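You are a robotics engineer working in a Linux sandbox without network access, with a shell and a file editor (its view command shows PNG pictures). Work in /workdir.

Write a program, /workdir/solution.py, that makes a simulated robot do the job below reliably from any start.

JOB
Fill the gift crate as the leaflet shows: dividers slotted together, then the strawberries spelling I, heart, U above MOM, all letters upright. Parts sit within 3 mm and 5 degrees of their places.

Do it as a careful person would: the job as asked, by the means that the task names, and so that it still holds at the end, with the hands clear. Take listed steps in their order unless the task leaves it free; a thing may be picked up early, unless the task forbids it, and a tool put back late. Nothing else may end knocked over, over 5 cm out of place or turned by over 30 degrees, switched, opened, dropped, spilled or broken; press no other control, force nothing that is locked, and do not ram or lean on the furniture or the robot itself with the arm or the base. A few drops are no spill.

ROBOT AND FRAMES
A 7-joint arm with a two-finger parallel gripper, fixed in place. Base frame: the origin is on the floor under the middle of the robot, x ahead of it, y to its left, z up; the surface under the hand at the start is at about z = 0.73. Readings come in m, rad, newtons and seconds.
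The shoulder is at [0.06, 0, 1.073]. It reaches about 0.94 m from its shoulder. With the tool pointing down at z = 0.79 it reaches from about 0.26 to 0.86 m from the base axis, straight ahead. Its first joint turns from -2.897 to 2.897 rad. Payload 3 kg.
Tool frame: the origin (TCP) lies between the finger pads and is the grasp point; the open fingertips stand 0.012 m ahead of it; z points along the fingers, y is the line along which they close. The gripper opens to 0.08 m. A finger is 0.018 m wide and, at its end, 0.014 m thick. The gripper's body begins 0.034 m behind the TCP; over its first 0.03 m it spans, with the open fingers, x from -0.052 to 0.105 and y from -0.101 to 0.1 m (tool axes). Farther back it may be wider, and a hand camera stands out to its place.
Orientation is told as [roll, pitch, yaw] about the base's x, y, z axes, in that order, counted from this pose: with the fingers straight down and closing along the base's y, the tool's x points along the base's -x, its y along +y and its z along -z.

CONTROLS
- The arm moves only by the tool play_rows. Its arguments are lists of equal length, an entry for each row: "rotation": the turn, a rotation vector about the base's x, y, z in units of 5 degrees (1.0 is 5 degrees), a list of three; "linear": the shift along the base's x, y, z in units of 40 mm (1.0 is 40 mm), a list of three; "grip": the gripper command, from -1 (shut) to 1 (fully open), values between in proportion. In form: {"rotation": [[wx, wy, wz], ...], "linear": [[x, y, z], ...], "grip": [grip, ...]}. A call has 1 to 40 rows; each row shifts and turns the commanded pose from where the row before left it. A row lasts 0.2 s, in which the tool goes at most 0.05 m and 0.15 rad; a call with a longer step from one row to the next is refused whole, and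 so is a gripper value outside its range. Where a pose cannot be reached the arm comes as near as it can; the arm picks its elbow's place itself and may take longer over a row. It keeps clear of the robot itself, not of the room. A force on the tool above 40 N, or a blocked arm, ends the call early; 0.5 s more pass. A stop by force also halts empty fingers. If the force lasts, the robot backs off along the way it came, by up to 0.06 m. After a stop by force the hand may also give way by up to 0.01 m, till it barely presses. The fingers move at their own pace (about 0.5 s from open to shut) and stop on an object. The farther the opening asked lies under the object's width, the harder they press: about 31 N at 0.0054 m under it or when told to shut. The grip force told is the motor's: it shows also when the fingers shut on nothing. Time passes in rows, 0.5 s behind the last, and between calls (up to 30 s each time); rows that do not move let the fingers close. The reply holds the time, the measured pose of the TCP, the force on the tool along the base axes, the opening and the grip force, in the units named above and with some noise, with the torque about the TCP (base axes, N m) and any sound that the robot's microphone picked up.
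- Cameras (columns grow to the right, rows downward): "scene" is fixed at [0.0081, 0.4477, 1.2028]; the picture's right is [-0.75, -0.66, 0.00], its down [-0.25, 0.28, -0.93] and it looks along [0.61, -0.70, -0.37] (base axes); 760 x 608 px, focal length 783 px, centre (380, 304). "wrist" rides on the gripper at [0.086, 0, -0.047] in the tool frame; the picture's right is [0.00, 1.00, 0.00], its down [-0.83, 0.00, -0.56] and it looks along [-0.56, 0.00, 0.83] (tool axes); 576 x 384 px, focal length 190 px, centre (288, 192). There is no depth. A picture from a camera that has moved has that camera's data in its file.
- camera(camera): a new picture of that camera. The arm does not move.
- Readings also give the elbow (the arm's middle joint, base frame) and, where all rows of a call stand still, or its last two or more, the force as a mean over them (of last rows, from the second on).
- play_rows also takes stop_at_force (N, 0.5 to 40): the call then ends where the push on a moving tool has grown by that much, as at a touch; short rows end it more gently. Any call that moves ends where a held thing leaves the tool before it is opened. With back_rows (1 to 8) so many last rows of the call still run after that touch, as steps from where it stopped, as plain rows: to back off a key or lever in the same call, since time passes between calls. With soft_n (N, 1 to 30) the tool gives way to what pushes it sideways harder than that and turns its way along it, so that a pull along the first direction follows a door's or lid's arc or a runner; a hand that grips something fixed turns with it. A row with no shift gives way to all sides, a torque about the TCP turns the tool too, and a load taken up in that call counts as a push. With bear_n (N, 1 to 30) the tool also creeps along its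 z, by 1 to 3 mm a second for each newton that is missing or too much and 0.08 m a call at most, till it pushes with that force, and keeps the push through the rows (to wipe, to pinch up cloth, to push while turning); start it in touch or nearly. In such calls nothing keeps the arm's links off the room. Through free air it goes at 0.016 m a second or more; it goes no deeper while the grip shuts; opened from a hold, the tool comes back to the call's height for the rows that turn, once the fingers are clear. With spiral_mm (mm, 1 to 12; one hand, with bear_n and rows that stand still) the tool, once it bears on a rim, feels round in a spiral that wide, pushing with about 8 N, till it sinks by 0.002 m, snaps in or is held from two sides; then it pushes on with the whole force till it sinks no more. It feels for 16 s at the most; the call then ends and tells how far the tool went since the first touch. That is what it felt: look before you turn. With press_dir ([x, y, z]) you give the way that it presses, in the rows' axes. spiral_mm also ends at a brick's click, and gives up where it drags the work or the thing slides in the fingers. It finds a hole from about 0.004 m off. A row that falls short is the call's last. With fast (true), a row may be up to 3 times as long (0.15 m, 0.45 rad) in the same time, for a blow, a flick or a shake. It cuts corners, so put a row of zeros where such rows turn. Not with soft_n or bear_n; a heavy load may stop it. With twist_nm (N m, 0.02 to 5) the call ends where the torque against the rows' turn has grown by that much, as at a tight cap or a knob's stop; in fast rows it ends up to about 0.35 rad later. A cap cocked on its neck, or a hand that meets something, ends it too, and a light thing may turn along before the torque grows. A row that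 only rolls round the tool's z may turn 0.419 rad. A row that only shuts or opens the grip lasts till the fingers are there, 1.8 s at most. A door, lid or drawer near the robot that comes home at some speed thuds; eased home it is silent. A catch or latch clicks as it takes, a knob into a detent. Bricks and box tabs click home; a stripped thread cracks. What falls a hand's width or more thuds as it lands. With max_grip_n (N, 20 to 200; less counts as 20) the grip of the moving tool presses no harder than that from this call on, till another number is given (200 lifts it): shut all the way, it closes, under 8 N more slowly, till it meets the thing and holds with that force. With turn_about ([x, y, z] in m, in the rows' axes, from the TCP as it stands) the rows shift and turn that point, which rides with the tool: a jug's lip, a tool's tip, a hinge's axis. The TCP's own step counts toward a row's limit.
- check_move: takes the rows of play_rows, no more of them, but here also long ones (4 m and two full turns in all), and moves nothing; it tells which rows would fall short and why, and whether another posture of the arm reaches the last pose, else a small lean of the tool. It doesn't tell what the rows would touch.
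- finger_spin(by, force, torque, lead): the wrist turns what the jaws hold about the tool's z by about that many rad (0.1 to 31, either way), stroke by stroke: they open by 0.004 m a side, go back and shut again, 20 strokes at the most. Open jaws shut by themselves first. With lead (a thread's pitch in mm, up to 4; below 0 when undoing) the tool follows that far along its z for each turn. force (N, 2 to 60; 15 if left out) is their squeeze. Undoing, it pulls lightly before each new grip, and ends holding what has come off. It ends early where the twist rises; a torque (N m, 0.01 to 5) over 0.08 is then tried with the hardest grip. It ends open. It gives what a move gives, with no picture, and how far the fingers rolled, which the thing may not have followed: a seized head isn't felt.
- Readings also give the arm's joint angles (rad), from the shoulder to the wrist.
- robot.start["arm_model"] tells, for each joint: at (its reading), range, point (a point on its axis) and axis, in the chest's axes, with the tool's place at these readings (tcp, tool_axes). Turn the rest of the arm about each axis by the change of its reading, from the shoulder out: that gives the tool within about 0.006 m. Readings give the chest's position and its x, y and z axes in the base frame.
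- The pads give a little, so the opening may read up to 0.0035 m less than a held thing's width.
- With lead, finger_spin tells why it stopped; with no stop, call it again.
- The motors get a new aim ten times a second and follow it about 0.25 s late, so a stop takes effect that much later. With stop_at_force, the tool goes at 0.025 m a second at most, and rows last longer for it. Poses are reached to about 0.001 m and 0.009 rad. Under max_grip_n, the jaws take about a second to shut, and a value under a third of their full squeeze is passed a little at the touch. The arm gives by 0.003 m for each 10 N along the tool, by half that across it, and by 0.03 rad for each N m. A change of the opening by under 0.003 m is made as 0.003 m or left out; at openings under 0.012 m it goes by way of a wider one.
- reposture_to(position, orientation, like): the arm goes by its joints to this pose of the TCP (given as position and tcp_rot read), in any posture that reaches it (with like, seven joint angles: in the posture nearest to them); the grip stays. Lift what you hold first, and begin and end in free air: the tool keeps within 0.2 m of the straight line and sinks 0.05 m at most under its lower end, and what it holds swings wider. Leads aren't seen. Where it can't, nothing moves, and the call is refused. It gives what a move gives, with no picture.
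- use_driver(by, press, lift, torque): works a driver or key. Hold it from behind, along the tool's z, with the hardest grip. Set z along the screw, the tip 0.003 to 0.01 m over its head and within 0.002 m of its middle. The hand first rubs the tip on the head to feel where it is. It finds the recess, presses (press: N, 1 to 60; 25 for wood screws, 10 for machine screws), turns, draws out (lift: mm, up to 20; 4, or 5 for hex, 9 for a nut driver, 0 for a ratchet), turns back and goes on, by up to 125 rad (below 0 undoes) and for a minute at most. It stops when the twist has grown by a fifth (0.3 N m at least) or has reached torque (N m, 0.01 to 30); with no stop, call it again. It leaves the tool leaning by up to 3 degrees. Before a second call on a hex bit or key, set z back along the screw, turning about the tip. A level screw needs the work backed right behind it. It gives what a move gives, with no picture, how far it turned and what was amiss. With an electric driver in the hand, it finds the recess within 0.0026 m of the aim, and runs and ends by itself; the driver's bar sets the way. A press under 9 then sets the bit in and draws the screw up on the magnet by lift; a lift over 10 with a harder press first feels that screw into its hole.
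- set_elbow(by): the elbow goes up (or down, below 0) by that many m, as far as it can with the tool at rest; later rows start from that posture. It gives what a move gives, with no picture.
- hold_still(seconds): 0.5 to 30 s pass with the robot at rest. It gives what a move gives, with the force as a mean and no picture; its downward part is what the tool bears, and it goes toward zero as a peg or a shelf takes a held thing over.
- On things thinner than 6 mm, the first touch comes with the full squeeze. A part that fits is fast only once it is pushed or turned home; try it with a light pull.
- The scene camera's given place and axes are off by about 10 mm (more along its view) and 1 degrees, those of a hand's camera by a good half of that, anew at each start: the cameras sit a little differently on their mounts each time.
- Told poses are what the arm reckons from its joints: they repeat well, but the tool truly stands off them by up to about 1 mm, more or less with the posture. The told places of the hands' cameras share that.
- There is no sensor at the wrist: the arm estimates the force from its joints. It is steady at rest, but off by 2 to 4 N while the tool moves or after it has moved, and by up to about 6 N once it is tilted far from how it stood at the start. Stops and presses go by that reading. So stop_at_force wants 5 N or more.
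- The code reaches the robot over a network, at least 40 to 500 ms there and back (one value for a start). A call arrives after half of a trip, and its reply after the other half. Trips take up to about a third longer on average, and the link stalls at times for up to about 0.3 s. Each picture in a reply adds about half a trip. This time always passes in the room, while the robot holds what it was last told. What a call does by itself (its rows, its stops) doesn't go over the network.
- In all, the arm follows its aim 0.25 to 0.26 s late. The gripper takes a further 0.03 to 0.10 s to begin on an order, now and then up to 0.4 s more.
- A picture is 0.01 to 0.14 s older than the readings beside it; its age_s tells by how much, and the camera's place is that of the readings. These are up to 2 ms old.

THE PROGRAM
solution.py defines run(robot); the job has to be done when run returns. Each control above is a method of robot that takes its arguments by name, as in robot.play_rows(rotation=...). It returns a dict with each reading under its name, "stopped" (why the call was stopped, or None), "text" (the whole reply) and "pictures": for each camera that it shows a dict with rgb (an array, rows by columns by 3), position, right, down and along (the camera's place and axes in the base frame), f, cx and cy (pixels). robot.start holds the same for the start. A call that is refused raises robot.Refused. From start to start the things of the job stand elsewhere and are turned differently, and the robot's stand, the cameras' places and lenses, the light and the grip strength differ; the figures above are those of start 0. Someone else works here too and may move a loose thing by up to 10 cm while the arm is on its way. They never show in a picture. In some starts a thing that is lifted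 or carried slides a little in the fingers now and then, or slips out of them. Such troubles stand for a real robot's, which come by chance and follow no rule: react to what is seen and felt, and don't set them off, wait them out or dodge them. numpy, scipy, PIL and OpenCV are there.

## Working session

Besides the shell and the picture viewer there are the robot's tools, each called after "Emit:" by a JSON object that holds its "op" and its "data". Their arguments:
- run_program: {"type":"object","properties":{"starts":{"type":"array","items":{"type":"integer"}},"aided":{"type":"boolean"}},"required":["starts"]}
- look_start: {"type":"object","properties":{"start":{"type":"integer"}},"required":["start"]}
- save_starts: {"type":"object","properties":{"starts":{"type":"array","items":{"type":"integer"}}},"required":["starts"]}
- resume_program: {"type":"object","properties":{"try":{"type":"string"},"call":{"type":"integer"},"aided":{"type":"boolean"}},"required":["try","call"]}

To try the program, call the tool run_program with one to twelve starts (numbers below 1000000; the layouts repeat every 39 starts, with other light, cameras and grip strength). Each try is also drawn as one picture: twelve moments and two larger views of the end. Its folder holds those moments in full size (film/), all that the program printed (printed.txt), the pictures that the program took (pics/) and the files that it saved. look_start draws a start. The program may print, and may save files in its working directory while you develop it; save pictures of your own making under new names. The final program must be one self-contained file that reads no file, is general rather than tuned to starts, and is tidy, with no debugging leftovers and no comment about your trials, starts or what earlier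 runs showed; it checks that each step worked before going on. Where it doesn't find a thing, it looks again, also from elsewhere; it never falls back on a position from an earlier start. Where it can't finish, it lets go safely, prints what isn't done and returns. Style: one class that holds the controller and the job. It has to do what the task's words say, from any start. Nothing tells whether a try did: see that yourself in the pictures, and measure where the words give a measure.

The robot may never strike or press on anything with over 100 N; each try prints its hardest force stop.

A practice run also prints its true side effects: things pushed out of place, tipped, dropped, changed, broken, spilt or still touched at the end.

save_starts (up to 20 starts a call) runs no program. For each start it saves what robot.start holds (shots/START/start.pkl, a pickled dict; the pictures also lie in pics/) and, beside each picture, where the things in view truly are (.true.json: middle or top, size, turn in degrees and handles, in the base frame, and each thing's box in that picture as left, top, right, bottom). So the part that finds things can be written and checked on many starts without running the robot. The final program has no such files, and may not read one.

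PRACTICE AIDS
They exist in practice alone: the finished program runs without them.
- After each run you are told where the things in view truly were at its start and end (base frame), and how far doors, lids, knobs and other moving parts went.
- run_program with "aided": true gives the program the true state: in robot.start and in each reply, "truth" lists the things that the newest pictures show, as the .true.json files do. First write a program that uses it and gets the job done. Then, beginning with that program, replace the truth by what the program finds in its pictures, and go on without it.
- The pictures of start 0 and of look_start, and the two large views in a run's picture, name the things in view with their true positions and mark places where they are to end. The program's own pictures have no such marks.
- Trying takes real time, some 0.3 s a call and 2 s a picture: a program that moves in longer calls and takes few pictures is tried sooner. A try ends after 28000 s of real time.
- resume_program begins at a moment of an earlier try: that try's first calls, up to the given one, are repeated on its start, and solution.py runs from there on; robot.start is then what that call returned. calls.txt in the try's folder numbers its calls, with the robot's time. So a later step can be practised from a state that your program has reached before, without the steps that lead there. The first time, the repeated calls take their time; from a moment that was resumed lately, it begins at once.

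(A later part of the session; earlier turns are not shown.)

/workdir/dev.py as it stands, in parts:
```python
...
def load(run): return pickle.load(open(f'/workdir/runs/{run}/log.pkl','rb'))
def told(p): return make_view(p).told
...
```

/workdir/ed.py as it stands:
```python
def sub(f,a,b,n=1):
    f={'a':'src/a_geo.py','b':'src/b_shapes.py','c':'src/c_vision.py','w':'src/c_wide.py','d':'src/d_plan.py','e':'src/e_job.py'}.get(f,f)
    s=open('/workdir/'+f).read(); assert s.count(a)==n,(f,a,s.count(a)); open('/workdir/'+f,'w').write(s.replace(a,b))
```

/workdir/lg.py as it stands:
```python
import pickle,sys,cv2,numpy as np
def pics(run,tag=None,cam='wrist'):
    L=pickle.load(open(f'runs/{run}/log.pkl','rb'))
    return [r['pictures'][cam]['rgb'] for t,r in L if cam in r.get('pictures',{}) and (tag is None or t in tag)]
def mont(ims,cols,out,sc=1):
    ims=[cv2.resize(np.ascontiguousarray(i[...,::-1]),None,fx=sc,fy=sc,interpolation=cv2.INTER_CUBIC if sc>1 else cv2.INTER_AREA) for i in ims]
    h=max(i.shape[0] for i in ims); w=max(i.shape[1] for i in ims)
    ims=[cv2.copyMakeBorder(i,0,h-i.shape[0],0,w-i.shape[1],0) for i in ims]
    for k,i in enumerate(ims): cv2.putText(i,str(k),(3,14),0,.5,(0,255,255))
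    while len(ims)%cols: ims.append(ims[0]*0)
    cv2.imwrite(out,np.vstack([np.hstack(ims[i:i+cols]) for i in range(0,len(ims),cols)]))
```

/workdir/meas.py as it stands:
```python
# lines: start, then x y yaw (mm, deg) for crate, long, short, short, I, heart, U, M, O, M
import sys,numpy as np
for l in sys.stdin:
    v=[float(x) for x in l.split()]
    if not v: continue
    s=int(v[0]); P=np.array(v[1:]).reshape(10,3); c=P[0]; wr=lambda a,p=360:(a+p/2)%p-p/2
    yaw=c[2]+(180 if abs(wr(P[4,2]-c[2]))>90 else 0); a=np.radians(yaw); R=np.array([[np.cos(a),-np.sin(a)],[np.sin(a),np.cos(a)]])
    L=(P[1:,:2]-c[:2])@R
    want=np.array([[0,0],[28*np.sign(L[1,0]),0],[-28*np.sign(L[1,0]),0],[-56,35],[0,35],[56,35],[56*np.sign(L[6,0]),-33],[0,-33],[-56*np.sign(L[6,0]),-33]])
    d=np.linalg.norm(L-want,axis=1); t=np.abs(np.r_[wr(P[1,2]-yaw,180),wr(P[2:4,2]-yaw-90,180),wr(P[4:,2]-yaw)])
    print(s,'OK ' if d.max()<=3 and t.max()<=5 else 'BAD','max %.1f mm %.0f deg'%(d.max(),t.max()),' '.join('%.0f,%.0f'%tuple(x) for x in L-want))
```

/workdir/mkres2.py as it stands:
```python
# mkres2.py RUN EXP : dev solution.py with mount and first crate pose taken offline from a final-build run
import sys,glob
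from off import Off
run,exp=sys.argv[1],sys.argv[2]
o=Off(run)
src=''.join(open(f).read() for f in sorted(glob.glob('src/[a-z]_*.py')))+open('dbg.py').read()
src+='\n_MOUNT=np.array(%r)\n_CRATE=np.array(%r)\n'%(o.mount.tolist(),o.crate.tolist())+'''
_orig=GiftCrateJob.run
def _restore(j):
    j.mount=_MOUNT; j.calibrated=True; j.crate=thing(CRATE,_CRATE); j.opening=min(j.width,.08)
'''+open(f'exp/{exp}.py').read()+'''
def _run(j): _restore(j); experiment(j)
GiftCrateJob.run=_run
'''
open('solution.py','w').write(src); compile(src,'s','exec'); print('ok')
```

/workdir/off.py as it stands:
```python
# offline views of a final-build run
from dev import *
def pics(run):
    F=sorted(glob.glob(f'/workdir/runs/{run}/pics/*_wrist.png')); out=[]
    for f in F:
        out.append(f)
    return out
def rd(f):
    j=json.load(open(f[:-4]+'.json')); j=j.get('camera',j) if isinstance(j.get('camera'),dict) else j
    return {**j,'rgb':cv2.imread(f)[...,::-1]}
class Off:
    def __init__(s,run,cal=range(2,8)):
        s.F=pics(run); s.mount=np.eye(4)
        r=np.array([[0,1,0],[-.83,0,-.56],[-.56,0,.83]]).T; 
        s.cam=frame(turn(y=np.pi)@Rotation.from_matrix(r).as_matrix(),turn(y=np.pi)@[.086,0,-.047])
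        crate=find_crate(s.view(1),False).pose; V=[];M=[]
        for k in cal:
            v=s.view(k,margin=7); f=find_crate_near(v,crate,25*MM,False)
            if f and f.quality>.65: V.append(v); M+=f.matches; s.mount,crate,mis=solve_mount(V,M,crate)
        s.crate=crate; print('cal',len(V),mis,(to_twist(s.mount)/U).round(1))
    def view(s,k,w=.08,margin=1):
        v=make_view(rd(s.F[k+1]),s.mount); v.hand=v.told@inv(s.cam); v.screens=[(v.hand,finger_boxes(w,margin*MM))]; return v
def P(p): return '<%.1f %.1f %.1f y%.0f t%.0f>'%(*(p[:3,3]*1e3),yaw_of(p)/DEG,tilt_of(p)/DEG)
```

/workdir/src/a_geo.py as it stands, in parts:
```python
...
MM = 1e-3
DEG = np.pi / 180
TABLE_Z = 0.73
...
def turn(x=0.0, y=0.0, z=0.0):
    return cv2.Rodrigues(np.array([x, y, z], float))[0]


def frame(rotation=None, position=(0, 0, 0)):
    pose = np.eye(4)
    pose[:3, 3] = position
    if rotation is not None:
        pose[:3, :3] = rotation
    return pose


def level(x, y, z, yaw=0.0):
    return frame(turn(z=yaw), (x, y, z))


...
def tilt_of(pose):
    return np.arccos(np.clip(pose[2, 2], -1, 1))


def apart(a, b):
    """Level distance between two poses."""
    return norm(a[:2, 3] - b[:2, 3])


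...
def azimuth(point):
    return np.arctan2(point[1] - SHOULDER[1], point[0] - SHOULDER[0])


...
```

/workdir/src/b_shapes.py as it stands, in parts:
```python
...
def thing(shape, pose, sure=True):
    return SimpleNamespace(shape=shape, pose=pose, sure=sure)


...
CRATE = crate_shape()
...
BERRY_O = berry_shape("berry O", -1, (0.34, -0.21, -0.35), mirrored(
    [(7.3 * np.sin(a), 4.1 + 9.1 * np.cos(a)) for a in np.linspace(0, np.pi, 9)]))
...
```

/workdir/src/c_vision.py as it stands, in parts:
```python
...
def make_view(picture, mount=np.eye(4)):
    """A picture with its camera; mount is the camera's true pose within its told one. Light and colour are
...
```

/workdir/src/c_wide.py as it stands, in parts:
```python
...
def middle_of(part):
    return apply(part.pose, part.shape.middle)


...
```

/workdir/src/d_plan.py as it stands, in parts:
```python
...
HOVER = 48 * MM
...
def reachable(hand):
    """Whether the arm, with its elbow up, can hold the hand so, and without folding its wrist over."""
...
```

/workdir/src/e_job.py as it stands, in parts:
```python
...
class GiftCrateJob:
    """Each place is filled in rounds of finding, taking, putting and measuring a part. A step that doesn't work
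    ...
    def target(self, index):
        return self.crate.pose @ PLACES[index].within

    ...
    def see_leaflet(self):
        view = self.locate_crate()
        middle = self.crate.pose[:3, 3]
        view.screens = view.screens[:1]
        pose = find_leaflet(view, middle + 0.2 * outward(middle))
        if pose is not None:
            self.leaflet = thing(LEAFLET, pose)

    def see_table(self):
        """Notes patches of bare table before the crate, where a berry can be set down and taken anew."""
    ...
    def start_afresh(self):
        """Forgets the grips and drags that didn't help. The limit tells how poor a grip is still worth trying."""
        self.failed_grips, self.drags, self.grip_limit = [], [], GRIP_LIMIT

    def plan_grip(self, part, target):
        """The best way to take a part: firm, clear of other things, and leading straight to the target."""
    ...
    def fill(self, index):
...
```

Emit:
{"op": "run_program", "data": {"starts": [223,224,225,226,227,228,229,230,231,232,233,234]}}

```text
start 223: the program ran to its end; ended at 511 s after 281 calls; force stops 0; side effects: none; picture: runs/072_start223/film.png
truly, at the start (base frame, m): gift crate middle [0.553, -0.078, 0.745], turned 74.0 degrees; long divider middle [0.668, 0.214, 0.75], turned -87.0 degrees; short divider middle [0.588, 0.209, 0.75], turned -87.0 degrees; short divider middle [0.628, 0.211, 0.75], turned -87.0 degrees; white letter strawberry middle [0.513, -0.293, 0.749], turned 173.0 degrees; red heart strawberry middle [0.614, -0.279, 0.753], turned -110.0 degrees; pink letter strawberry middle [0.694, -0.278, 0.752], turned -82.0 degrees; brown letter strawberry middle [0.694, -0.348, 0.753], turned -102.0 degrees; beige letter strawberry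 middle [0.695, -0.417, 0.753], turned -68.0 degrees; brown letter strawberry middle [0.623, -0.404, 0.753], turned 171.0 degrees; baking tray middle [0.653, -0.348, 0.735], turned -90.0 degrees
truly, at the end (base frame, m): gift crate middle [0.556, -0.076, 0.745], turned 74.0 degrees; long divider middle [0.556, -0.076, 0.748], turned -106.0 degrees; short divider middle [0.564, -0.049, 0.748], turned 164.0 degrees; short divider middle [0.549, -0.103, 0.748], turned 164.0 degrees; white letter strawberry middle [0.605, -0.032, 0.755], turned -106.0 degrees; red heart strawberry middle [0.591, -0.087, 0.755], turned -106.0 degrees; pink letter strawberry middle [0.575, -0.14, 0.754], turned -106.0 degrees; brown letter strawberry middle [0.54, -0.014, 0.755], turned -106.0 degrees; beige letter strawberry middle [0.525, -0.067, 0.755], turned -106.0 degrees; brown letter strawberry middle [0.509, -0.122, 0.755], turned -106.0 degrees; baking tray middle [0.653, -0.348, 0.735], turned -90.0 degrees; crate leaflet middle [0.891, -0.018, 0.863], turned -91.0 degrees; divider rack middle [0.628, 0.211, 0.738], turned -87.0 degrees
short divider: it slipped out of the fingers
short divider: it slipped out of the fingers
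The crate is filled.

start 224: the program ran to its end; ended at 511 s after 268 calls; force stops 0; side effects: none; picture: runs/072_start224/film.png
truly, at the start (base frame, m): gift crate middle [0.532, 0.474, 0.745], turned 141.0 degrees; long divider middle [0.398, 0.691, 0.75], turned -22.0 degrees; short divider middle [0.369, 0.617, 0.75], turned -22.0 degrees; short divider middle [0.384, 0.654, 0.75], turned -22.0 degrees; white letter strawberry middle [0.77, 0.228, 0.753], turned -136.0 degrees; red heart strawberry middle [0.688, 0.298, 0.753], turned -65.0 degrees; pink letter strawberry middle [0.731, 0.371, 0.752], turned 35.0 degrees; brown letter strawberry middle [0.794, 0.306, 0.753], turned -57.0 degrees; beige letter strawberry middle [0.843, 0.257, 0.753], turned -23.0 degrees; brown letter strawberry middle [0.684, 0.193, 0.75], turned 133.0 degrees
truly, at the end (base frame, m): gift crate middle [0.536, 0.482, 0.745], turned 141.0 degrees; long divider middle [0.536, 0.482, 0.748], turned -39.0 degrees; short divider middle [0.514, 0.5, 0.748], turned -129.0 degrees; short divider middle [0.558, 0.465, 0.748], turned -129.0 degrees; white letter strawberry middle [0.515, 0.545, 0.755], turned -38.0 degrees; red heart strawberry middle [0.559, 0.51, 0.755], turned -39.0 degrees; pink letter strawberry middle [0.603, 0.475, 0.754], turned -39.0 degrees; brown letter strawberry middle [0.473, 0.492, 0.755], turned -39.0 degrees; beige letter strawberry middle [0.515, 0.458, 0.755], turned -39.0 degrees; brown letter strawberry middle [0.56, 0.422, 0.755], turned -40.0 degrees; crate leaflet middle [0.718, 0.641, 0.863], turned -42.0 degrees; divider rack middle [0.384, 0.655, 0.738], turned -22.0 degrees; baking tray middle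 [0.764, 0.277, 0.735], turned -45.0 degrees
berry heart: it is no longer where it was
The crate is filled.

start 225: the program ran to its end; ended at 1005 s after 467 calls; force stops 0; side effects: none; picture: runs/072_start225/film.png
truly, at the start (base frame, m): gift crate middle [0.703, -0.12, 0.745], turned -99.0 degrees; long divider middle [0.768, 0.095, 0.75], turned -89.0 degrees; short divider middle [0.688, 0.094, 0.75], turned -89.0 degrees; short divider middle [0.728, 0.094, 0.75], turned -89.0 degrees; white letter strawberry middle [0.617, -0.404, 0.749], turned 166.0 degrees; red heart strawberry middle [0.704, -0.312, 0.753], turned -109.0 degrees; pink letter strawberry middle [0.785, -0.31, 0.752], turned -81.0 degrees; brown letter strawberry middle [0.785, -0.38, 0.753], turned -101.0 degrees; beige letter strawberry middle [0.786, -0.45, 0.753], turned -67.0 degrees; brown letter strawberry middle [0.706, -0.381, 0.753], turned -84.0 degrees; divider rack middle [0.728, 0.094, 0.738], turned -89.0 degrees
truly, at the end (base frame, m): gift crate middle [0.778, -0.139, 0.745], turned -100.0 degrees; long divider middle [0.779, -0.139, 0.748], turned -100.0 degrees; short divider middle [0.774, -0.167, 0.748], turned 170.0 degrees; short divider middle [0.783, -0.112, 0.748], turned 170.0 degrees; white letter strawberry middle [0.824, -0.09, 0.755], turned -99.0 degrees; red heart strawberry middle [0.815, -0.145, 0.755], turned -98.0 degrees; pink letter strawberry middle [0.803, -0.201, 0.754], turned -100.0 degrees; brown letter strawberry middle [0.755, -0.079, 0.755], turned -100.0 degrees; beige letter strawberry middle [0.792, -0.452, 0.753], turned -63.0 degrees; brown letter strawberry middle [0.737, -0.189, 0.755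], turned -99.0 degrees; crate leaflet middle [1.03, -0.111, 0.863], turned -91.0 degrees; divider rack middle [0.728, 0.095, 0.738], turned -89.0 degrees; baking tray middle [0.744, -0.381, 0.735], turned -89.0 degrees
long divider: the views of the crate don't agree
berry O: a move was stopped: out of reach
berry O: it slipped out of the fingers
berry O: a move was stopped: out of reach
berry O: a move was stopped: out of reach
berry O: a move was stopped: out of reach
berry O: a move was stopped: out of reach
berry O: a move was stopped: out of reach
berry O: a move was stopped: out of reach
berry O: a move was stopped: out of reach
berry O: a move was stopped: out of reach
berry O: a move was stopped: out of reach
berry O: a move was stopped: out of reach
berry O: a move was stopped: out of reach
berry O: a move was stopped: out of reach
berry O: a move was stopped: out of reach
berry O: a move was stopped: out of reach
berry O: a move was stopped: out of reach
berry O: a move was stopped: out of reach
berry O: a move was stopped: out of reach
berry O: a move was stopped: out of reach
berry O: a move was stopped: out of reach
berry O: a move was stopped: out of reach
Not in place: berry O.

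start 226: the program ran to its end; ended at 463 s after 216 calls; force stops 0; side effects: none; picture: runs/072_start226/film.png
truly, at the start (base frame, m): gift crate middle [0.609, -0.078, 0.745], turned -74.0 degrees; long divider middle [0.666, 0.167, 0.75], turned -85.0 degrees; short divider middle [0.586, 0.16, 0.75], turned -85.0 degrees; short divider middle [0.626, 0.163, 0.75], turned -85.0 degrees; white letter strawberry middle [0.514, -0.372, 0.749], turned -132.0 degrees; red heart strawberry middle [0.606, -0.461, 0.753], turned 69.0 degrees; pink letter strawberry middle [0.686, -0.304, 0.752], turned 6.0 degrees; brown letter strawberry middle [0.684, -0.386, 0.753], turned -100.0 degrees; beige letter strawberry middle [0.686, -0.455, 0.753], turned -66.0 degrees; brown letter strawberry middle [0.604, -0.323, 0.753], turned -23.0 degrees; divider rack middle [0.626, 0.163, 0.738], turned -85.0 degrees
truly, at the end (base frame, m): gift crate middle [0.617, -0.072, 0.745], turned -74.0 degrees; long divider middle [0.617, -0.072, 0.748], turned -74.0 degrees; short divider middle [0.609, -0.045, 0.748], turned -164.0 degrees; short divider middle [0.624, -0.099, 0.748], turned -164.0 degrees; white letter strawberry middle [0.635, -0.009, 0.755], turned -74.0 degrees; red heart strawberry middle [0.651, -0.062, 0.755], turned -73.0 degrees; pink letter strawberry middle [0.665, -0.116, 0.754], turned -74.0 degrees; brown letter strawberry middle [0.601, -0.134, 0.755], turned -74.0 degrees; beige letter strawberry middle [0.586, -0.081, 0.755], turned -75.0 degrees; brown letter strawberry middle [0.57, -0.026, 0.755], turned -74.0 degrees; crate leaflet middle [0.902, -0.106, 0.863], turned -84.0 degrees; divider rack middle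 [0.626, 0.163, 0.738], turned -85.0 degrees; baking tray middle [0.642, -0.387, 0.735], turned -88.0 degrees
berry M: it is no longer where it was
The crate is filled.

start 227: the program ran to its end; ended at 697 s after 346 calls; force stops 0; side effects: none; picture: runs/072_start227/film.png
truly, at the start (base frame, m): gift crate middle [0.566, -0.077, 0.745], turned 78.0 degrees; long divider middle [0.661, 0.145, 0.75], turned -90.0 degrees; short divider middle [0.581, 0.145, 0.75], turned -90.0 degrees; short divider middle [0.621, 0.145, 0.75], turned -90.0 degrees; white letter strawberry middle [0.589, -0.4, 0.753], turned 124.0 degrees; red heart strawberry middle [0.514, -0.252, 0.749], turned -152.0 degrees; pink letter strawberry middle [0.719, -0.271, 0.752], turned -104.0 degrees; brown letter strawberry middle [0.691, -0.361, 0.753], turned -104.0 degrees; beige letter strawberry middle [0.688, -0.43, 0.753], turned -70.0 degrees; brown letter strawberry middle [0.617, -0.282, 0.753], turned -127.0 degrees
truly, at the end (base frame, m): gift crate middle [0.574, -0.075, 0.745], turned 78.0 degrees; long divider middle [0.575, -0.074, 0.748], turned -102.0 degrees; short divider middle [0.581, -0.047, 0.748], turned 168.0 degrees; short divider middle [0.569, -0.102, 0.748], turned 168.0 degrees; white letter strawberry middle [0.621, -0.028, 0.755], turned -101.0 degrees; red heart strawberry middle [0.609, -0.083, 0.755], turned -101.0 degrees; pink letter strawberry middle [0.597, -0.138, 0.754], turned -102.0 degrees; brown letter strawberry middle [0.531, -0.122, 0.755], turned -102.0 degrees; beige letter strawberry middle [0.543, -0.068, 0.755], turned -102.0 degrees; brown letter strawberry middle [0.555, -0.013, 0.755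], turned -101.0 degrees; divider rack middle [0.622, 0.145, 0.738], turned -90.0 degrees; crate leaflet middle [0.884, -0.101, 0.863], turned -95.0 degrees; baking tray middle [0.65, -0.359, 0.735], turned -92.0 degrees
The crate is filled.

start 228: the program ran to its end; ended at 507 s after 256 calls; force stops 0; side effects: none; picture: runs/072_start228/film.png
truly, at the start (base frame, m): gift crate middle [0.599, 0.338, 0.745], turned -50.0 degrees; long divider middle [0.462, 0.549, 0.75], turned -41.0 degrees; short divider middle [0.41, 0.488, 0.75], turned -41.0 degrees; short divider middle [0.436, 0.519, 0.75], turned -41.0 degrees; white letter strawberry middle [0.833, 0.112, 0.753], turned -27.0 degrees; red heart strawberry middle [0.717, 0.223, 0.753], turned 71.0 degrees; pink letter strawberry middle [0.78, 0.264, 0.752], turned -33.0 degrees; brown letter strawberry middle [0.833, 0.218, 0.753], turned -53.0 degrees; beige letter strawberry middle [0.885, 0.172, 0.753], turned -19.0 degrees; brown letter strawberry middle [0.714, 0.089, 0.749], turned 112.0 degrees
truly, at the end (base frame, m): gift crate middle [0.609, 0.34, 0.745], turned -50.0 degrees; long divider middle [0.609, 0.339, 0.748], turned -50.0 degrees; short divider middle [0.591, 0.361, 0.748], turned -140.0 degrees; short divider middle [0.627, 0.318, 0.748], turned -140.0 degrees; white letter strawberry middle [0.6, 0.406, 0.755], turned -49.0 degrees; red heart strawberry middle [0.637, 0.362, 0.755], turned -49.0 degrees; pink letter strawberry middle [0.672, 0.319, 0.754], turned -49.0 degrees; brown letter strawberry middle [0.548, 0.361, 0.755], turned -49.0 degrees; beige letter strawberry middle [0.585, 0.317, 0.755], turned -50.0 degrees; brown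 letter strawberry middle [0.621, 0.276, 0.755], turned -50.0 degrees; crate leaflet middle [0.83, 0.505, 0.863], turned -47.0 degrees; divider rack middle [0.437, 0.52, 0.738], turned -40.0 degrees; baking tray middle [0.806, 0.187, 0.735], turned -41.0 degrees
The crate is filled.

start 229: the program ran to its end; ended at 475 s after 231 calls; force stops 0; side effects: none; picture: runs/072_start229/film.png
truly, at the start (base frame, m): gift crate middle [0.487, 0.515, 0.745], turned -47.0 degrees; long divider middle [0.349, 0.733, 0.75], turned -45.0 degrees; short divider middle [0.292, 0.676, 0.75], turned -45.0 degrees; short divider middle [0.32, 0.704, 0.75], turned -45.0 degrees; white letter strawberry middle [0.716, 0.271, 0.753], turned -31.0 degrees; red heart strawberry middle [0.535, 0.336, 0.749], turned -167.0 degrees; pink letter strawberry middle [0.673, 0.426, 0.752], turned -37.0 degrees; brown letter strawberry middle [0.723, 0.376, 0.753], turned -57.0 degrees; beige letter strawberry middle [0.772, 0.327, 0.753], turned -23.0 degrees; brown letter strawberry middle [0.666, 0.32, 0.753], turned -40.0 degrees
truly, at the end (base frame, m): gift crate middle [0.495, 0.519, 0.745], turned -47.0 degrees; long divider middle [0.495, 0.518, 0.748], turned -47.0 degrees; short divider middle [0.514, 0.498, 0.748], turned -137.0 degrees; short divider middle [0.476, 0.539, 0.748], turned -137.0 degrees; white letter strawberry middle [0.483, 0.583, 0.755], turned -47.0 degrees; red heart strawberry middle [0.522, 0.544, 0.755], turned -48.0 degrees; pink letter strawberry middle [0.559, 0.502, 0.754], turned -46.0 degrees; brown letter strawberry middle [0.433, 0.537, 0.755], turned -46.0 degrees; beige letter strawberry middle [0.471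, 0.495, 0.755], turned -47.0 degrees; brown letter strawberry middle [0.51, 0.456, 0.755], turned -47.0 degrees; crate leaflet middle [0.685, 0.728, 0.863], turned -43.0 degrees; divider rack middle [0.321, 0.705, 0.738], turned -45.0 degrees; baking tray middle [0.694, 0.347, 0.735], turned -45.0 degrees
berry M: it is no longer where it was
The crate is filled.

start 230: the program ran to its end; ended at 521 s after 223 calls; force stops 0; side effects: none; picture: runs/072_start230/film.png
truly, at the start (base frame, m): gift crate middle [0.517, 0.517, 0.745], turned -36.0 degrees; long divider middle [0.365, 0.711, 0.75], turned -45.0 degrees; short divider middle [0.308, 0.655, 0.75], turned -45.0 degrees; short divider middle [0.337, 0.683, 0.75], turned -45.0 degrees; white letter strawberry middle [0.721, 0.279, 0.753], turned -29.0 degrees; red heart strawberry middle [0.594, 0.271, 0.749], turned -98.0 degrees; pink letter strawberry middle [0.672, 0.433, 0.752], turned -35.0 degrees; brown letter strawberry middle [0.724, 0.385, 0.753], turned -55.0 degrees; beige letter strawberry middle [0.775, 0.338, 0.753], turned -21.0 degrees; brown letter strawberry middle [0.67, 0.327, 0.753], turned -38.0 degrees; divider rack middle [0.337, 0.683, 0.738], turned -45.0 degrees
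truly, at the end (base frame, m): gift crate middle [0.523, 0.521, 0.745], turned -36.0 degrees; long divider middle [0.523, 0.522, 0.748], turned -36.0 degrees; short divider middle [0.546, 0.506, 0.748], turned -126.0 degrees; short divider middle [0.5, 0.537, 0.748], turned -126.0 degrees; white letter strawberry middle [0.498, 0.583, 0.755], turned -35.0 degrees; red heart strawberry middle [0.543, 0.55, 0.755], turned -36.0 degrees; pink letter strawberry middle [0.589, 0.518, 0.754], turned -34.0 degrees; brown letter strawberry middle [0.458, 0.529, 0.755], turned -35.0 degrees; beige letter strawberry middle [0.504, 0.495, 0.755], turned -36.0 degrees; brown letter strawberry middle [0.548, 0.462, 0.755], turned -34.0 degrees; crate leaflet middle [0.701, 0.697, 0.863], turned -51.0 degrees; baking tray middle [0.696, 0.355, 0.735], turned -43.0 degrees; divider rack middle [0.336, 0.682, 0.738], turned -45.0 degrees
The crate is filled.

start 231: the program ran to its end; ended at 374 s after 207 calls; force stops 0; side effects: none; picture: runs/072_start231/film.png
truly, at the start (base frame, m): gift crate middle [0.607, -0.136, 0.745], turned -70.0 degrees; long divider middle [0.665, 0.096, 0.75], turned -95.0 degrees; short divider middle [0.586, 0.103, 0.75], turned -95.0 degrees; short divider middle [0.625, 0.1, 0.75], turned -95.0 degrees; white letter strawberry middle [0.618, -0.453, 0.753], turned -27.0 degrees; red heart strawberry middle [0.617, -0.347, 0.753], turned -108.0 degrees; pink letter strawberry middle [0.697, -0.344, 0.752], turned -80.0 degrees; brown letter strawberry middle [0.699, -0.414, 0.753], turned -100.0 degrees; beige letter strawberry middle [0.712, -0.485, 0.753], turned -171.0 degrees; brown letter strawberry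 middle [0.512, -0.327, 0.749], turned 129.0 degrees; divider rack middle [0.625, 0.1, 0.738], turned -95.0 degrees; baking tray middle [0.658, -0.415, 0.735], turned -88.0 degrees
truly, at the end (base frame, m): gift crate middle [0.602, -0.135, 0.745], turned -70.0 degrees; long divider middle [0.602, -0.135, 0.748], turned -70.0 degrees; short divider middle [0.612, -0.161, 0.748], turned -160.0 degrees; short divider middle [0.592, -0.109, 0.748], turned -160.0 degrees; white letter strawberry middle [0.616, -0.071, 0.755], turned -69.0 degrees; red heart strawberry middle [0.635, -0.123, 0.755], turned -68.0 degrees; pink letter strawberry middle [0.655, -0.176, 0.754], turned -69.0 degrees; brown letter strawberry middle [0.59, -0.199, 0.755], turned -68.0 degrees; beige letter strawberry middle [0.572, -0.147, 0.755], turned -70.0 degrees; brown letter strawberry middle [0.552, -0.094, 0.755], turned -69.0 degrees; divider rack middle [0.627, 0.1, 0.738], turned -95.0 degrees; crate leaflet middle [0.901, -0.085, 0.863], turned -81.0 degrees; baking tray middle [0.658, -0.415, 0.735], turned -88.0 degrees
The crate is filled.

start 232: the program ran to its end; ended at 630 s after 335 calls; force stops 0; side effects: none; picture: runs/072_start232/film.png
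truly, at the start (base frame, m): gift crate middle [0.525, 0.441, 0.745], turned -128.0 degrees; long divider middle [0.364, 0.717, 0.75], turned -43.0 degrees; short divider middle [0.309, 0.658, 0.75], turned -43.0 degrees; short divider middle [0.337, 0.687, 0.75], turned -43.0 degrees; white letter strawberry middle [0.629, 0.239, 0.749], turned 162.0 degrees; red heart strawberry middle [0.653, 0.334, 0.753], turned -65.0 degrees; pink letter strawberry middle [0.709, 0.391, 0.752], turned -37.0 degrees; brown letter strawberry middle [0.759, 0.341, 0.753], turned -57.0 degrees; beige letter strawberry middle [0.833, 0.303, 0.753], turned -122.0 degrees; brown letter strawberry middle [0.743, 0.226, 0.753], turned -89.0 degrees; divider rack middle [0.337, 0.687, 0.738], turned -43.0 degrees
truly, at the end (base frame, m): gift crate middle [0.527, 0.443, 0.745], turned -127.0 degrees; long divider middle [0.528, 0.442, 0.748], turned -127.0 degrees; short divider middle [0.511, 0.421, 0.748], turned -37.0 degrees; short divider middle [0.545, 0.465, 0.748], turned -37.0 degrees; white letter strawberry middle [0.465, 0.419, 0.755], turned 52.0 degrees; red heart strawberry middle [0.5, 0.464, 0.755], turned 54.0 degrees; pink letter strawberry middle [0.533, 0.508, 0.754], turned 53.0 degrees; brown letter strawberry middle [0.52, 0.378, 0.755], turned 53.0 degrees; beige letter strawberry middle [0.553, 0.423, 0.755], turned 54.0 degrees; brown letter strawberry middle [0.588, 0.467, 0.755], turned 53.0 degrees; baking tray middle [0.729, 0.312, 0.735], turned -45.0 degrees; crate leaflet middle [0.733, 0.67, 0.863], turned -56.0 degrees; divider rack middle [0.337, 0.687, 0.738], turned -43.0 degrees
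berry heart: it is no longer where it was
The crate is filled.

start 233: the program ran to its end; ended at 492 s after 262 calls; force stops 0; side effects: none; picture: runs/072_start233/film.png
truly, at the start (base frame, m): gift crate middle [0.526, 0.414, 0.745], turned -30.0 degrees; long divider middle [0.402, 0.614, 0.75], turned -47.0 degrees; short divider middle [0.344, 0.559, 0.75], turned -47.0 degrees; short divider middle [0.373, 0.587, 0.75], turned -47.0 degrees; white letter strawberry middle [0.651, 0.259, 0.753], turned -72.0 degrees; red heart strawberry middle [0.649, 0.146, 0.749], turned -126.0 degrees; pink letter strawberry middle [0.726, 0.339, 0.752], turned -87.0 degrees; brown letter strawberry middle [0.759, 0.27, 0.753], turned -57.0 degrees; beige letter strawberry middle [0.798, 0.185, 0.753], turned -157.0 degrees; brown letter strawberry middle [0.702, 0.214, 0.753], turned -40.0 degrees; divider rack middle [0.373, 0.587, 0.738], turned -47.0 degrees
truly, at the end (base frame, m): gift crate middle [0.525, 0.421, 0.745], turned -30.0 degrees; long divider middle [0.524, 0.421, 0.748], turned -30.0 degrees; short divider middle [0.548, 0.407, 0.748], turned -120.0 degrees; short divider middle [0.501, 0.435, 0.748], turned -120.0 degrees; white letter strawberry middle [0.494, 0.48, 0.755], turned -29.0 degrees; red heart strawberry middle [0.542, 0.453, 0.755], turned -29.0 degrees; pink letter strawberry middle [0.591, 0.424, 0.754], turned -29.0 degrees; brown letter strawberry middle [0.557, 0.366, 0.755], turned -30.0 degrees; beige letter strawberry middle [0.508, 0.393, 0.755], turned -30.0 degrees; brown letter strawberry middle [0.46, 0.421, 0.755], turned -30.0 degrees; crate leaflet middle [0.699, 0.615, 0.863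], turned -52.0 degrees; divider rack middle [0.372, 0.586, 0.738], turned -47.0 degrees; baking tray middle [0.729, 0.242, 0.735], turned -45.0 degrees
berry U: it slipped out of the fingers
The crate is filled.

start 234: the program ran to its end; ended at 501 s after 231 calls; force stops 0; side effects: none; picture: runs/072_start234/film.png
truly, at the start (base frame, m): gift crate middle [0.587, -0.119, 0.745], turned 2.0 degrees; long divider middle [0.663, 0.081, 0.75], turned -85.0 degrees; short divider middle [0.583, 0.074, 0.75], turned -85.0 degrees; short divider middle [0.623, 0.078, 0.75], turned -85.0 degrees; white letter strawberry middle [0.513, -0.274, 0.749], turned 82.0 degrees; red heart strawberry middle [0.597, -0.255, 0.749], turned -101.0 degrees; pink letter strawberry middle [0.678, -0.325, 0.752], turned -82.0 degrees; brown letter strawberry middle [0.677, -0.395, 0.753], turned -102.0 degrees; beige letter strawberry middle [0.698, -0.477, 0.753], turned 94.0 degrees; brown letter strawberry middle [0.57, -0.396, 0.753], turned 121.0 degrees
truly, at the end (base frame, m): gift crate middle [0.588, -0.111, 0.745], turned 2.0 degrees; long divider middle [0.588, -0.111, 0.748], turned -178.0 degrees; short divider middle [0.616, -0.11, 0.748], turned -88.0 degrees; short divider middle [0.56, -0.112, 0.748], turned -88.0 degrees; white letter strawberry middle [0.645, -0.144, 0.755], turned -179.0 degrees; red heart strawberry middle [0.589, -0.147, 0.755], turned -177.0 degrees; pink letter strawberry middle [0.533, -0.148, 0.754], turned -177.0 degrees; brown letter strawberry middle [0.531, -0.08, 0.755], turned -178.0 degrees; beige letter strawberry middle [0.586, -0.079, 0.755], turned -178.0 degrees; brown letter strawberry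 middle [0.643, -0.078, 0.755], turned -177.0 degrees; divider rack middle [0.621, 0.077, 0.738], turned -86.0 degrees; crate leaflet middle [0.871, -0.078, 0.863], turned -84.0 degrees; baking tray middle [0.636, -0.395, 0.735], turned -90.0 degrees
berry heart: it is no longer where it was
The crate is filled.
```

```bash
cd /workdir && python meas.py <<'E'
223 556 -76 74 556 -76 -106 564 -49 164 549 -103 164 605 -32 -106 591 -87 -106 575 -140 -106 540 -14 -106 525 -67 -106 509 -122 -106
224 536 482 141 536 482 -39 514 500 -129 558 465 -129 515 545 -38 559 510 -39 603 475 -39 473 492 -39 515 458 -39 560 422 -40
226 617 -72 -74 617 -72 -74 609 -45 -164 624 -99 -164 635 -9 -74 651 -62 -73 665 -116 -74 601 -134 -74 586 -81 -75 570 -26 -74
227 574 -75 78 575 -74 -102 581 -47 168 569 -102 168 621 -28 -101 609 -83 -101 597 -138 -102 531 -122 -102 543 -68 -102 555 -13 -101
228 609 340 -50 609 339 -50 591 361 -140 627 318 -140 600 406 -49 637 362 -49 672 319 -49 548 361 -49 585 317 -50 621 276 -50
229 495 519 -47 495 518 -47 514 498 -137 476 539 -137 483 583 -47 522 544 -48 559 502 -46 433 537 -46 471 495 -47 510 456 -47
230 523 521 -36 523 522 -36 546 506 -126 500 537 -126 498 583 -35 543 550 -36 589 518 -34 458 529 -35 504 495 -36 548 462 -34
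231 602 -135 -70 602 -135 -70 612 -161 -160 592 -109 -160 616 -71 -69 635 -123 -68 655 -176 -69 590 -199 -68 572 -147 -70 552 -94 -69
232 527 443 -127 528 442 -127 511 421 -37 545 465 -37 465 419 52 500 464 54 533 508 53 520 378 53 553 423 54 588 467 53
233 525 421 -30 524 421 -30 548 407 -120 501 435 -120 494 480 -29 542 453 -29 591 424 -29 557 366 -30 508 393 -30 460 421 -30
234 588 -111 2 588 -111 -178 616 -110 -88 560 -112 -88 645 -144 -179 589 -147 -177 533 -148 -177 531 -80 -178 586 -79 -178 643 -78 -177
E
grep -c camera runs/072_start225/calls.txt; grep -n reposture runs/072_start225/calls.txt | head -4; ls -t runs | head -1
```

```text
223 OK  max 1.9 mm 0 deg 0,0 -0,0 -0,1 0,-0 1,2 0,1 1,1 -0,1 1,1
224 OK  max 1.8 mm 1 deg 0,0 -0,0 -0,1 0,1 0,1 0,2 1,1 -1,1 0,1
226 OK  max 1.3 mm 1 deg 0,0 -0,-0 -0,-1 0,-0 -0,0 -0,-1 -1,1 0,1 -1,1
227 OK  max 1.7 mm 1 deg -1,1 -1,1 -1,1 0,1 1,1 1,1 -1,1 -0,1 -1,2
228 OK  max 2.2 mm 1 deg 1,-1 0,-0 0,-0 -0,1 1,1 1,-0 1,-0 2,-0 1,1
229 OK  max 1.8 mm 1 deg 1,-1 0,-0 0,-0 1,-0 0,2 0,0 1,-0 1,-1 0,1
230 OK  max 1.8 mm 2 deg -1,1 -1,1 -0,-1 -1,0 -1,0 -1,1 -1,1 -0,1 -1,-0
231 OK  max 1.2 mm 2 deg 0,0 -0,1 0,-1 1,0 0,0 1,1 0,-0 1,1 0,0
232 OK  max 1.4 mm 1 deg -0,-1 1,-0 0,-1 -0,0 1,-1 -0,-1 -0,-1 -0,0 -0,-1
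233 OK  max 1.8 mm 1 deg -1,-0 -1,-1 0,0 -0,1 -1,1 -0,1 -1,1 -1,0 -0,1
234 OK  max 1.9 mm 1 deg 0,0 -0,-0 0,0 0,-0 0,1 0,0 -0,0 1,1 -0,2
159
198:198 382.8 s reposture_to
224:224 440.2 s reposture_to
235:235 466.2 s reposture_to
246:246 492.5 s reposture_to
072_start225
```

```bash
cd /workdir && sed -n 186,236p runs/072_start225/calls.txt | awk '{printf "%s:%s:%s  ", $1,$2,substr($4,1,4)} END {print ""}'; python - <<'E'
from off import *
F=pics('072_start225'); C=[l.split()[0] for l in open('runs/072_start225/calls.txt') if 'camera' in l]
r=np.array([[0,1,0],[-.83,0,-.56],[-.56,0,.83]]).T
cam=frame(turn(y=np.pi)@Rotation.from_matrix(r).as_matrix(),turn(y=np.pi)@[.086,0,-.047])
for k,c in enumerate(C):
    if k<22 or 186<int(c)<260:
        h=make_view(rd(F[k+1])).told@inv(cam); print(k,c,P(h),end=' | ')
E
```

```text
186:355.7:play  187:357.3:play  188:360.9:play  189:361.1:came  190:364.6:play  191:364.7:came  192:368.3:play  193:368.4:came  194:374.1:play  195:374.3:came  196:380.2:play  197:381.2:play  198:382.8:repo  199:386.6:play  200:386.8:came  201:390.3:play  202:390.4:came  203:394.0:play  204:394.1:came  205:402.0:play  206:402.1:came  207:404.4:play  208:405.5:play  209:407.7:play  210:409.3:play  211:410.6:play  212:411.9:play  213:413.1:play  214:415.8:play  215:415.9:came  216:419.5:play  217:419.6:came  218:423.2:play  219:423.3:came  220:429.5:play  221:429.6:came  222:436.2:play  223:437.8:play  224:440.2:repo  225:444.1:play  226:444.2:came  227:447.7:play  228:447.9:came  229:451.4:play  230:451.6:came  231:457.1:play  232:457.3:came  233:463.8:play  234:464.6:play  235:466.2:repo  236:469.9:play  
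0 1 <409.1 155.7 973.5 y-0 t0> | 1 3 <517.1 204.2 950.2 y24 t0> | 2 5 <669.2 -114.7 951.0 y-11 t0> | 3 7 <708.5 -122.0 841.0 y-11 t0> | 4 9 <708.2 -122.0 810.8 y-101 t0> | 5 11 <678.6 -95.4 841.2 y-41 t21> | 6 13 <727.9 -115.0 850.2 y19 t20> | 7 15 <708.9 -121.3 809.9 y79 t0> | 8 17 <708.2 -121.8 811.0 y139 t0> | 9 18 <708.1 -121.8 811.0 y139 t0> | 10 20 <739.8 -134.8 949.5 y-11 t0> | 11 22 <784.7 -146.1 840.0 y-11 t0> | 12 24 <784.1 -146.6 810.6 y-102 t0> | 13 26 <751.6 -119.4 840.8 y-41 t20> | 14 28 <781.0 -135.5 850.0 y19 t19> | 15 30 <781.4 -145.4 810.3 y79 t0> | 16 32 <780.4 -145.5 810.6 y139 t0> | 17 34 <741.5 -138.4 949.7 y-12 t0> | 18 36 <624.5 -113.7 930.0 y-11 t0> | 19 38 <742.4 -137.1 950.6 y-11 t0> | 20 40 <709.2 95.5 840.8 y8 t0> | 21 42 <769.6 91.2 810.8 y91 t1> | 59 189 <756.2 -80.2 840.9 y-86 t0> | 60 191 <756.7 -79.5 841.7 y-2 t0> | 61 193 <756.1 -80.0 841.3 y84 t0> | 62 195 <727.0 -414.2 901.1 y-32 t0> | 63 200 <726.7 -416.0 840.3 y-112 t0> | 64 202 <727.4 -416.0 841.3 y-27 t0> | 65 204 <727.3 -415.4 841.4 y58 t0> | 66 206 <771.8 -439.3 815.6 y24 t21> | 67 215 <727.3 -415.2 900.7 y58 t0> | 68 217 <727.1 -415.8 901.0 y-27 t0> | 69 219 <726.9 -416.3 900.9 y-112 t0> | 70 221 <728.4 -414.2 900.2 y-32 t0> | 71 226 <727.1 -414.4 840.8 y-112 t0> | 72 228 <727.2 -414.1 840.6 y-27 t0> | 73 230 <727.4 -413.7 840.6 y58 t1> | 74 232 <727.2 -414.7 900.8 y-32 t0> | 75 237 <726.6 -414.6 840.2 y-112 t0> | 76 239 <727.0 -414.6 840.7 y-27 t0> | 77 241 <727.2 -413.9 840.5 y58 t0> | 78 243 <726.9 -414.4 900.6 y-32 t0> | 79 248 <727.6 -414.3 839.7 y-112 t1> | 80 250 <728.2 -414.6 840.4 y-27 t0> | 81 252 <727.9 -413.6 840.3 y58 t0> | 82 254 <727.9 -414.4 900.1 y-32 t0> | 83 259 <728.2 -414.5 841.2 y-112 t0> | 
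```

```bash
cd /workdir && sed -i 's/^o=Off(run)/o=Off(run,*([range(*map(int,sys.argv[3:5]))] if len(sys.argv)>3 else []))/' mkres2.py && sed -i 's/crate=find_crate(s.view(1),False).pose/crate=find_crate(s.view(cal[0]-1),False).pose/' off.py && cat > exp/s5.py <<'E'
ROUNDS=7
def experiment(j):
    j.filled={0,1,2,3,4,5,6}; j.crate.pose=level(.778,-.139,.73,-100*DEG)
    j.see_leaflet(); j.see_table()
    j.stray=thing(BERRY_O,level(.79,-.45,.733,-65*DEG)); print(j.fill(7))
E
python mkres2.py 072_start225 s5 11 17
```

```text
cal 6 0.5206101677689406 [ 0.1 -0.9 -4.8 -0.   0.1 -0.2]
ok
```

Emit:
{"op": "resume_program", "data": {"try": "072_start225", "call": 221}}

```text
start 225: the program ran to its end; ended at 517 s after 46 calls; force stops 0; side effects: none; picture: runs/073_start225/film.png
truly, at the start (base frame, m): gift crate middle [0.703, -0.12, 0.745], turned -99.0 degrees; long divider middle [0.768, 0.095, 0.75], turned -89.0 degrees; short divider middle [0.688, 0.094, 0.75], turned -89.0 degrees; short divider middle [0.728, 0.094, 0.75], turned -89.0 degrees; white letter strawberry middle [0.617, -0.404, 0.749], turned 166.0 degrees; red heart strawberry middle [0.704, -0.312, 0.753], turned -109.0 degrees; pink letter strawberry middle [0.785, -0.31, 0.752], turned -81.0 degrees; brown letter strawberry middle [0.785, -0.38, 0.753], turned -101.0 degrees; beige letter strawberry middle [0.786, -0.45, 0.753], turned -67.0 degrees; brown letter strawberry middle [0.706, -0.381, 0.753], turned -84.0 degrees; divider rack middle [0.728, 0.094, 0.738], turned -89.0 degrees
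truly, at the end (base frame, m): gift crate middle [0.778, -0.139, 0.745], turned -100.0 degrees; long divider middle [0.779, -0.139, 0.748], turned -100.0 degrees; short divider middle [0.774, -0.167, 0.748], turned 170.0 degrees; short divider middle [0.783, -0.112, 0.748], turned 170.0 degrees; white letter strawberry middle [0.824, -0.09, 0.755], turned -99.0 degrees; red heart strawberry middle [0.815, -0.145, 0.755], turned -98.0 degrees; pink letter strawberry middle [0.803, -0.201, 0.754], turned -100.0 degrees; brown letter strawberry middle [0.755, -0.079, 0.755], turned -100.0 degrees; beige letter strawberry middle [0.746, -0.135, 0.755], turned -100.0 degrees; brown letter strawberry middle [0.706, -0.381, 0.753], turned -84.0 degrees; divider rack middle [0.728, 0.095, 0.738], turned -89.0 degrees; baking tray middle [0.744, -0.381, 0.735], turned -89.0 degrees; crate leaflet middle [1.03, -0.111, 0.863], turned -91.0 degrees
True
calls 46 pics 14 cpu 15
```

```bash
cd /workdir && grep -v "PIC\|see_crate" runs/073_start225/trace.txt | cut -c1-170 | sed -n 8,50p; sed -n 222,470p runs/072_start225/calls.txt | awk '{printf "%s", substr($4,1,1)} END {print ""}'
```

```text
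fill(7)
  examine(berry O<790.0 -450.0 733.0 y-65.0 t0.0>)
    look_around([0.79, -0.45, 0.75], 0.1100)
      #5 t441 play_rows rows 16 -> [728.2, -412.7, 840.7] y-111.7 w79.7 gf0 F[-2.0, 0.0, -1.0]  
      #7 t445 play_rows rows 14 -> [727.8, -412.4, 840.9] y-26.6 w79.7 gf0 F[0.0, 1.0, -0.0]  
      #9 t448 play_rows rows 14 -> [728.6, -411.9, 840.0] y58.5 w79.7 gf0 F[-1.0, -0.0, 2.0]  
    = (view, view, view)
    find_in((view, view, view), berry O<790.0 -450.0 733.0 y-65.0 t0.0>, 0.0300) = berry O<791.5 -453.9 734.4 y-63.7 t0.2> q0.85 
  = berry O<791.5 -453.9 734.4 y-63.7 t0.2> q0.85
  is_seated(berry O<791.5 -453.9 734.4 y-63.7 t0.2> q0.85, 7, 1.0000) = False off 322.9mm 36.2deg rel [307.1, 99.5, -1.2, 36.2]
  plan_grip(berry O<791.5 -453.9 734.4 y-63.7 t0.2> q0.85, <746.3 -134.3 735.7 y-99.9 t0.0>) = across c55 o50 <793.9 -448.1 765.3 y29.0 t24.8>
  take(berry O<791.5 -453.9 734.4 y-63.7 t0.2> q0.85, <746.3 -134.3 735.7 y-99.9 t0.0>)
    enclose(berry O<791.5 -453.9 734.4 y-63.7 t0.2> q0.85, <746.3 -134.3 735.7 y-99.9 t0.0>)
      plan_grip(berry O<791.5 -453.9 734.4 y-63.7 t0.2> q0.85, <746.3 -134.3 735.7 y-99.9 t0.0>) = across c55 o50 <793.9 -448.1 765.3 y29.0 t24.8>
      #11 t454 play_rows rows 10 -> [776.0, -439.6, 808.9] y31.5 w49.6 gf0 F[-0.0, 1.0, -0.0]  
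      see_part(view, berry O<791.5 -453.9 734.4 y-63.7 t0.2> q0.85) = berry O<791.5 -453.9 734.4 y-63.7 t0.2> q0.85 
      plan_grip(berry O<791.5 -453.9 734.4 y-63.7 t0.2> q0.85, <746.3 -134.3 735.7 y-99.9 t0.0>) = across c55 o50 <793.9 -448.1 765.3 y29.0 t24.8>
      #13 t456 play_rows rows 2 -> [776.0, -439.6, 809.0] y31.6 w49.6 gf0 F[-0.0, 1.0, -0.0]  
      #14 t457 play_rows rows 2 -> [782.4, -443.1, 792.6] y31.6 w49.6 gf0 F[0.0, 0.0, 1.0]  
      feel(<793.9 -448.1 765.3 y29.0 t24.8>)
        #15 t459 play_rows rows 8 -> [793.1, -448.0, 765.8] y31.6 w49.6 gf0 F[-0.0, 2.0, -1.0]  
      = 0.0008
    = across c55 o50 <793.9 -448.1 765.3 y29.0 t24.8>
    grip(berry O<791.5 -453.9 734.4 y-63.7 t0.2> q0.85, across c55 o50 <793.9 -448.1 765.3 y29.0 t24.8>)
      #16 t461 play_rows rows 2 -> [793.3, -448.5, 766.0] y31.6 w35.2 gf17 F[-0.0, 2.0, 2.0]  
    #17 t462 play_rows rows 4 -> [793.6, -448.6, 777.5] y31.6 w31.0 gf17 F[1.0, 1.0, -1.0]  
  park(7)
    #18 t466 play_rows rows 14 -> [590.3, -409.5, 777.9] y-21.0 w31.0 gf17 F[-1.0, 0.0, 0.0]  
    feel(<590.0 -410.0 763.7 y-23.0 t21.1>)
      #19 t467 play_rows rows 4 -> [590.8, -409.8, 764.9] y-21.0 w31.0 gf18 F[-0.0, 1.0, 2.0]  
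    = 0.0011
    let_go()
      #20 t468 play_rows rows 2 -> [590.1, -409.5, 763.6] y-21.1 w42.9 gf0 F[-1.0, 2.0, -1.0]  
      #21 t470 play_rows rows 5 -> [583.4, -393.6, 808.1] y-21.1 w42.9 gf0 F[-1.0, 0.0, -0.0]  
  examine(berry O<586.4 -410.3 733.3 y-115.0 t5.4>)
    look_around([0.586, -0.412, 0.75], 0.1100)
      #22 t473 play_rows rows 15 -> [585.5, -411.7, 840.7] y52.0 w80.0 gf0 F[-2.0, 3.0, -2.0]  
      #24 t477 play_rows rows 14 -> [585.9, -411.5, 840.5] y-33.3 w80.0 gf0 F[-1.0, 0.0, -1.0]  
      #26 t481 play_rows rows 14 -> [585.9, -411.8, 840.2] y-118.2 w80.0 gf0 F[-1.0, 1.0, 1.0]  
    = (view, view, view)
    find_in((view, view, view), berry O<586.4 -410.3 733.3 y-115.0 t5.4>, 0.0300) = berry O<584.0 -412.4 730.0 y-101.5 t0.3> q0.87 
  = berry O<584.0 -412.4 730.0 y-101.5 t0.3> q0.87
  is_seated(berry O<584.0 -412.4 730.0 y-101.5 t0.3> q0.87, 7, 1.0000) = False off 322.1mm 1.6deg rel [301.9, -112.1, -5.7, -1.6]
pprpcpcpcpcpprpcpcpcpcpprpcpcpcpcpprpcpcpcpcpprpcpcpcpcpprpcpcpcpcpprpcpcpcpcpprpcpcpcpcpprpcpcpcpcpprpcpcpcpcpprpcpcpcpcpprpcpcpcpcpprpcpcpcpcpprpcpcpcpcpprpcpcpcpcpprpcpcpcpcpprpcpcpcpcpprpcpcpcpcpprpcpcpcpcpprpcpcpcpcppppppcpppppcpcpcpcpcpcpcp
```

```bash
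cd /workdir && cat > p69.py <<'E'
from ed import sub
sub('d','''def backed(hand, by=HOVER):''','''def is_far(part):
    """Whether the hand has to lean outward to get at a part."""
    middle = middle_of(part)
    return not reachable(level(*middle[:2], TABLE_Z + 40 * MM, azimuth(middle)))


def backed(hand, by=HOVER):''')
sub('d','''(pinches, tilt > 8 * DEG), (cup_pinches, in_crate))''','''(pinches, tilt > 8 * DEG or is_far(part)), (cup_pinches, in_crate))''')
sub('e','''            if self.plan_grip(part, target).cost > self.grip_limit:''','''            if self.plan_grip(part, target).cost > self.grip_limit and not is_far(part):''')
E
PYTHONPATH=. python p69.py
cat > t51.py <<'E'
from dev import *
j=GiftCrateJob.__new__(GiftCrateJob); j.crate=thing(CRATE,level(.6,0,.73,-np.pi/2)); j.rack=j.leaflet=None; j.loose=[]; j.filled=set(); j.beyond_reach=[]; j.start_afresh()
az=-32*DEG
for r in (.78,.80,.82,.84,.86,.87,.88,.89,.90):
    o=[]
    for yaw in range(0,360,30):
        p=thing(BERRY_O,level(.06+r*np.cos(az),r*np.sin(az),.733,az+yaw*DEG)); w=j.plan_grip(p,j.target(7))
        o.append('--' if w.cost==np.inf else '%s%.0f/t%.0f'%(w.kind[0],w.cost,tilt_of(w.hand)/DEG))
    print(r,' '.join(o))
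E
time python t51.py
cat > poses.py <<'E'
import sys
from off import *
run=sys.argv[1]; F=pics(run); C=[l.split()[0] for l in open(f'runs/{run}/calls.txt') if 'camera' in l]
r=np.array([[0,1,0],[-.83,0,-.56],[-.56,0,.83]]).T
cam=frame(turn(y=np.pi)@Rotation.from_matrix(r).as_matrix(),turn(y=np.pi)@[.086,0,-.047]); last=None
for k,c in enumerate(C):
    if k<int(sys.argv[2]): continue
    j=json.load(open(F[k+1][:-4]+'.json')); j=j.get('camera',j) if isinstance(j.get('camera'),dict) else j
    h=frame(Rotation.from_matrix(np.array([j[a] for a in ('right','down','along')]).T).as_matrix(),j['position'])@inv(cam)
    if last is not None and apart(h,last)<.004: print('.',end=''); continue
    last=h; print(' %d:%.0f,%.0f,%.0f'%(k,*(h[:3,3]*1e3)),end='')
print()
E
python poses.py 072_start227 26; python poses.py 072_start232 26
```

```text
0.78 a0/t0 a1/t0 a1/t0 a1/t0 a2/t0 a2/t0 a1/t0 a1/t0 a1/t0 a0/t0 a0/t0 a0/t0
0.8 a7/t5 a6/t5 a1/t0 a1/t0 a2/t0 a7/t5 a8/t5 a7/t5 a6/t5 a5/t5 a5/t5 a7/t5
0.82 p22/t18 a9/t7 a9/t7 a11/t10 a10/t7 a10/t7 p21/t18 p21/t15 p20/t10 p20/t10 p20/t10 p21/t15
0.84 p22/t25 p23/t25 a16/t15 a16/t15 a17/t15 p22/t25 p22/t25 p21/t18 p21/t18 p21/t20 p21/t20 p22/t18
0.86 p23/t25 p24/t25 a22/t21 a21/t20 a23/t21 p24/t33 p22/t25 p22/t25 p22/t25 p23/t30 p22/t25 p23/t25
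0.87 p23/t33 p27/t30 p25/t40 p24/t30 p27/t33 p24/t33 p24/t33 p26/t25 p24/t40 p24/t30 p24/t33 p24/t33
0.88 p28/t40 p32/t33 p26/t40 p26/t40 p30/t40 p29/t40 p27/t33 p37/t40 p25/t40 p25/t40 p38/t40 p27/t40
0.89 p57/t42 p54/t42 p49/t40 p50/t40 p40/t40 p39/t42 p31/t40 p66/t40 p79/t40 -- p62/t40 p32/t40
0.9 -- -- p64/t42 p64/t42 -- -- -- -- -- -- -- --
 26:565,-102,841.. 29:569,-102,840............................................ 74:536,-69,950 75:656,-345,901 76:583,-406,810 77:630,-29,808 78:620,-28,841.. 81:518,-258,806 82:616,-84,808 83:608,-83,840.. 86:726,-272,809 87:604,-139,807 88:596,-137,842.. 91:623,-286,811 92:562,-14,808 93:553,-14,840.. 96:696,-430,808 97:550,-70,808 98:542,-68,840.. 101:699,-363,810 102:539,-124,807 103:531,-123,840.. 106:536,-70,950 107:576,-76,860..
 26:547,462,840...... 33:543,465,840................. 51:499,414,951 52:741,314,901 53:628,232,806 54:460,422,807 55:467,417,841.. 58:658,335,808 59:650,332,841.. 62:716,298,810 63:494,468,808 64:501,462,841.. 67:712,395,809 68:527,512,807 69:535,507,840.. 72:529,509,822 73:535,507,841.. 76:764,344,810 77:514,382,808 78:521,377,841.. 81:515,380,821 82:520,377,841.. 85:821,306,808 86:552,424,810....... 94:751,224,810 95:582,473,807 96:588,467,841.. 99:498,414,951 100:528,441,861..
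real	4m49.340s
user	4m44.058s
sys	0m0.274s
```

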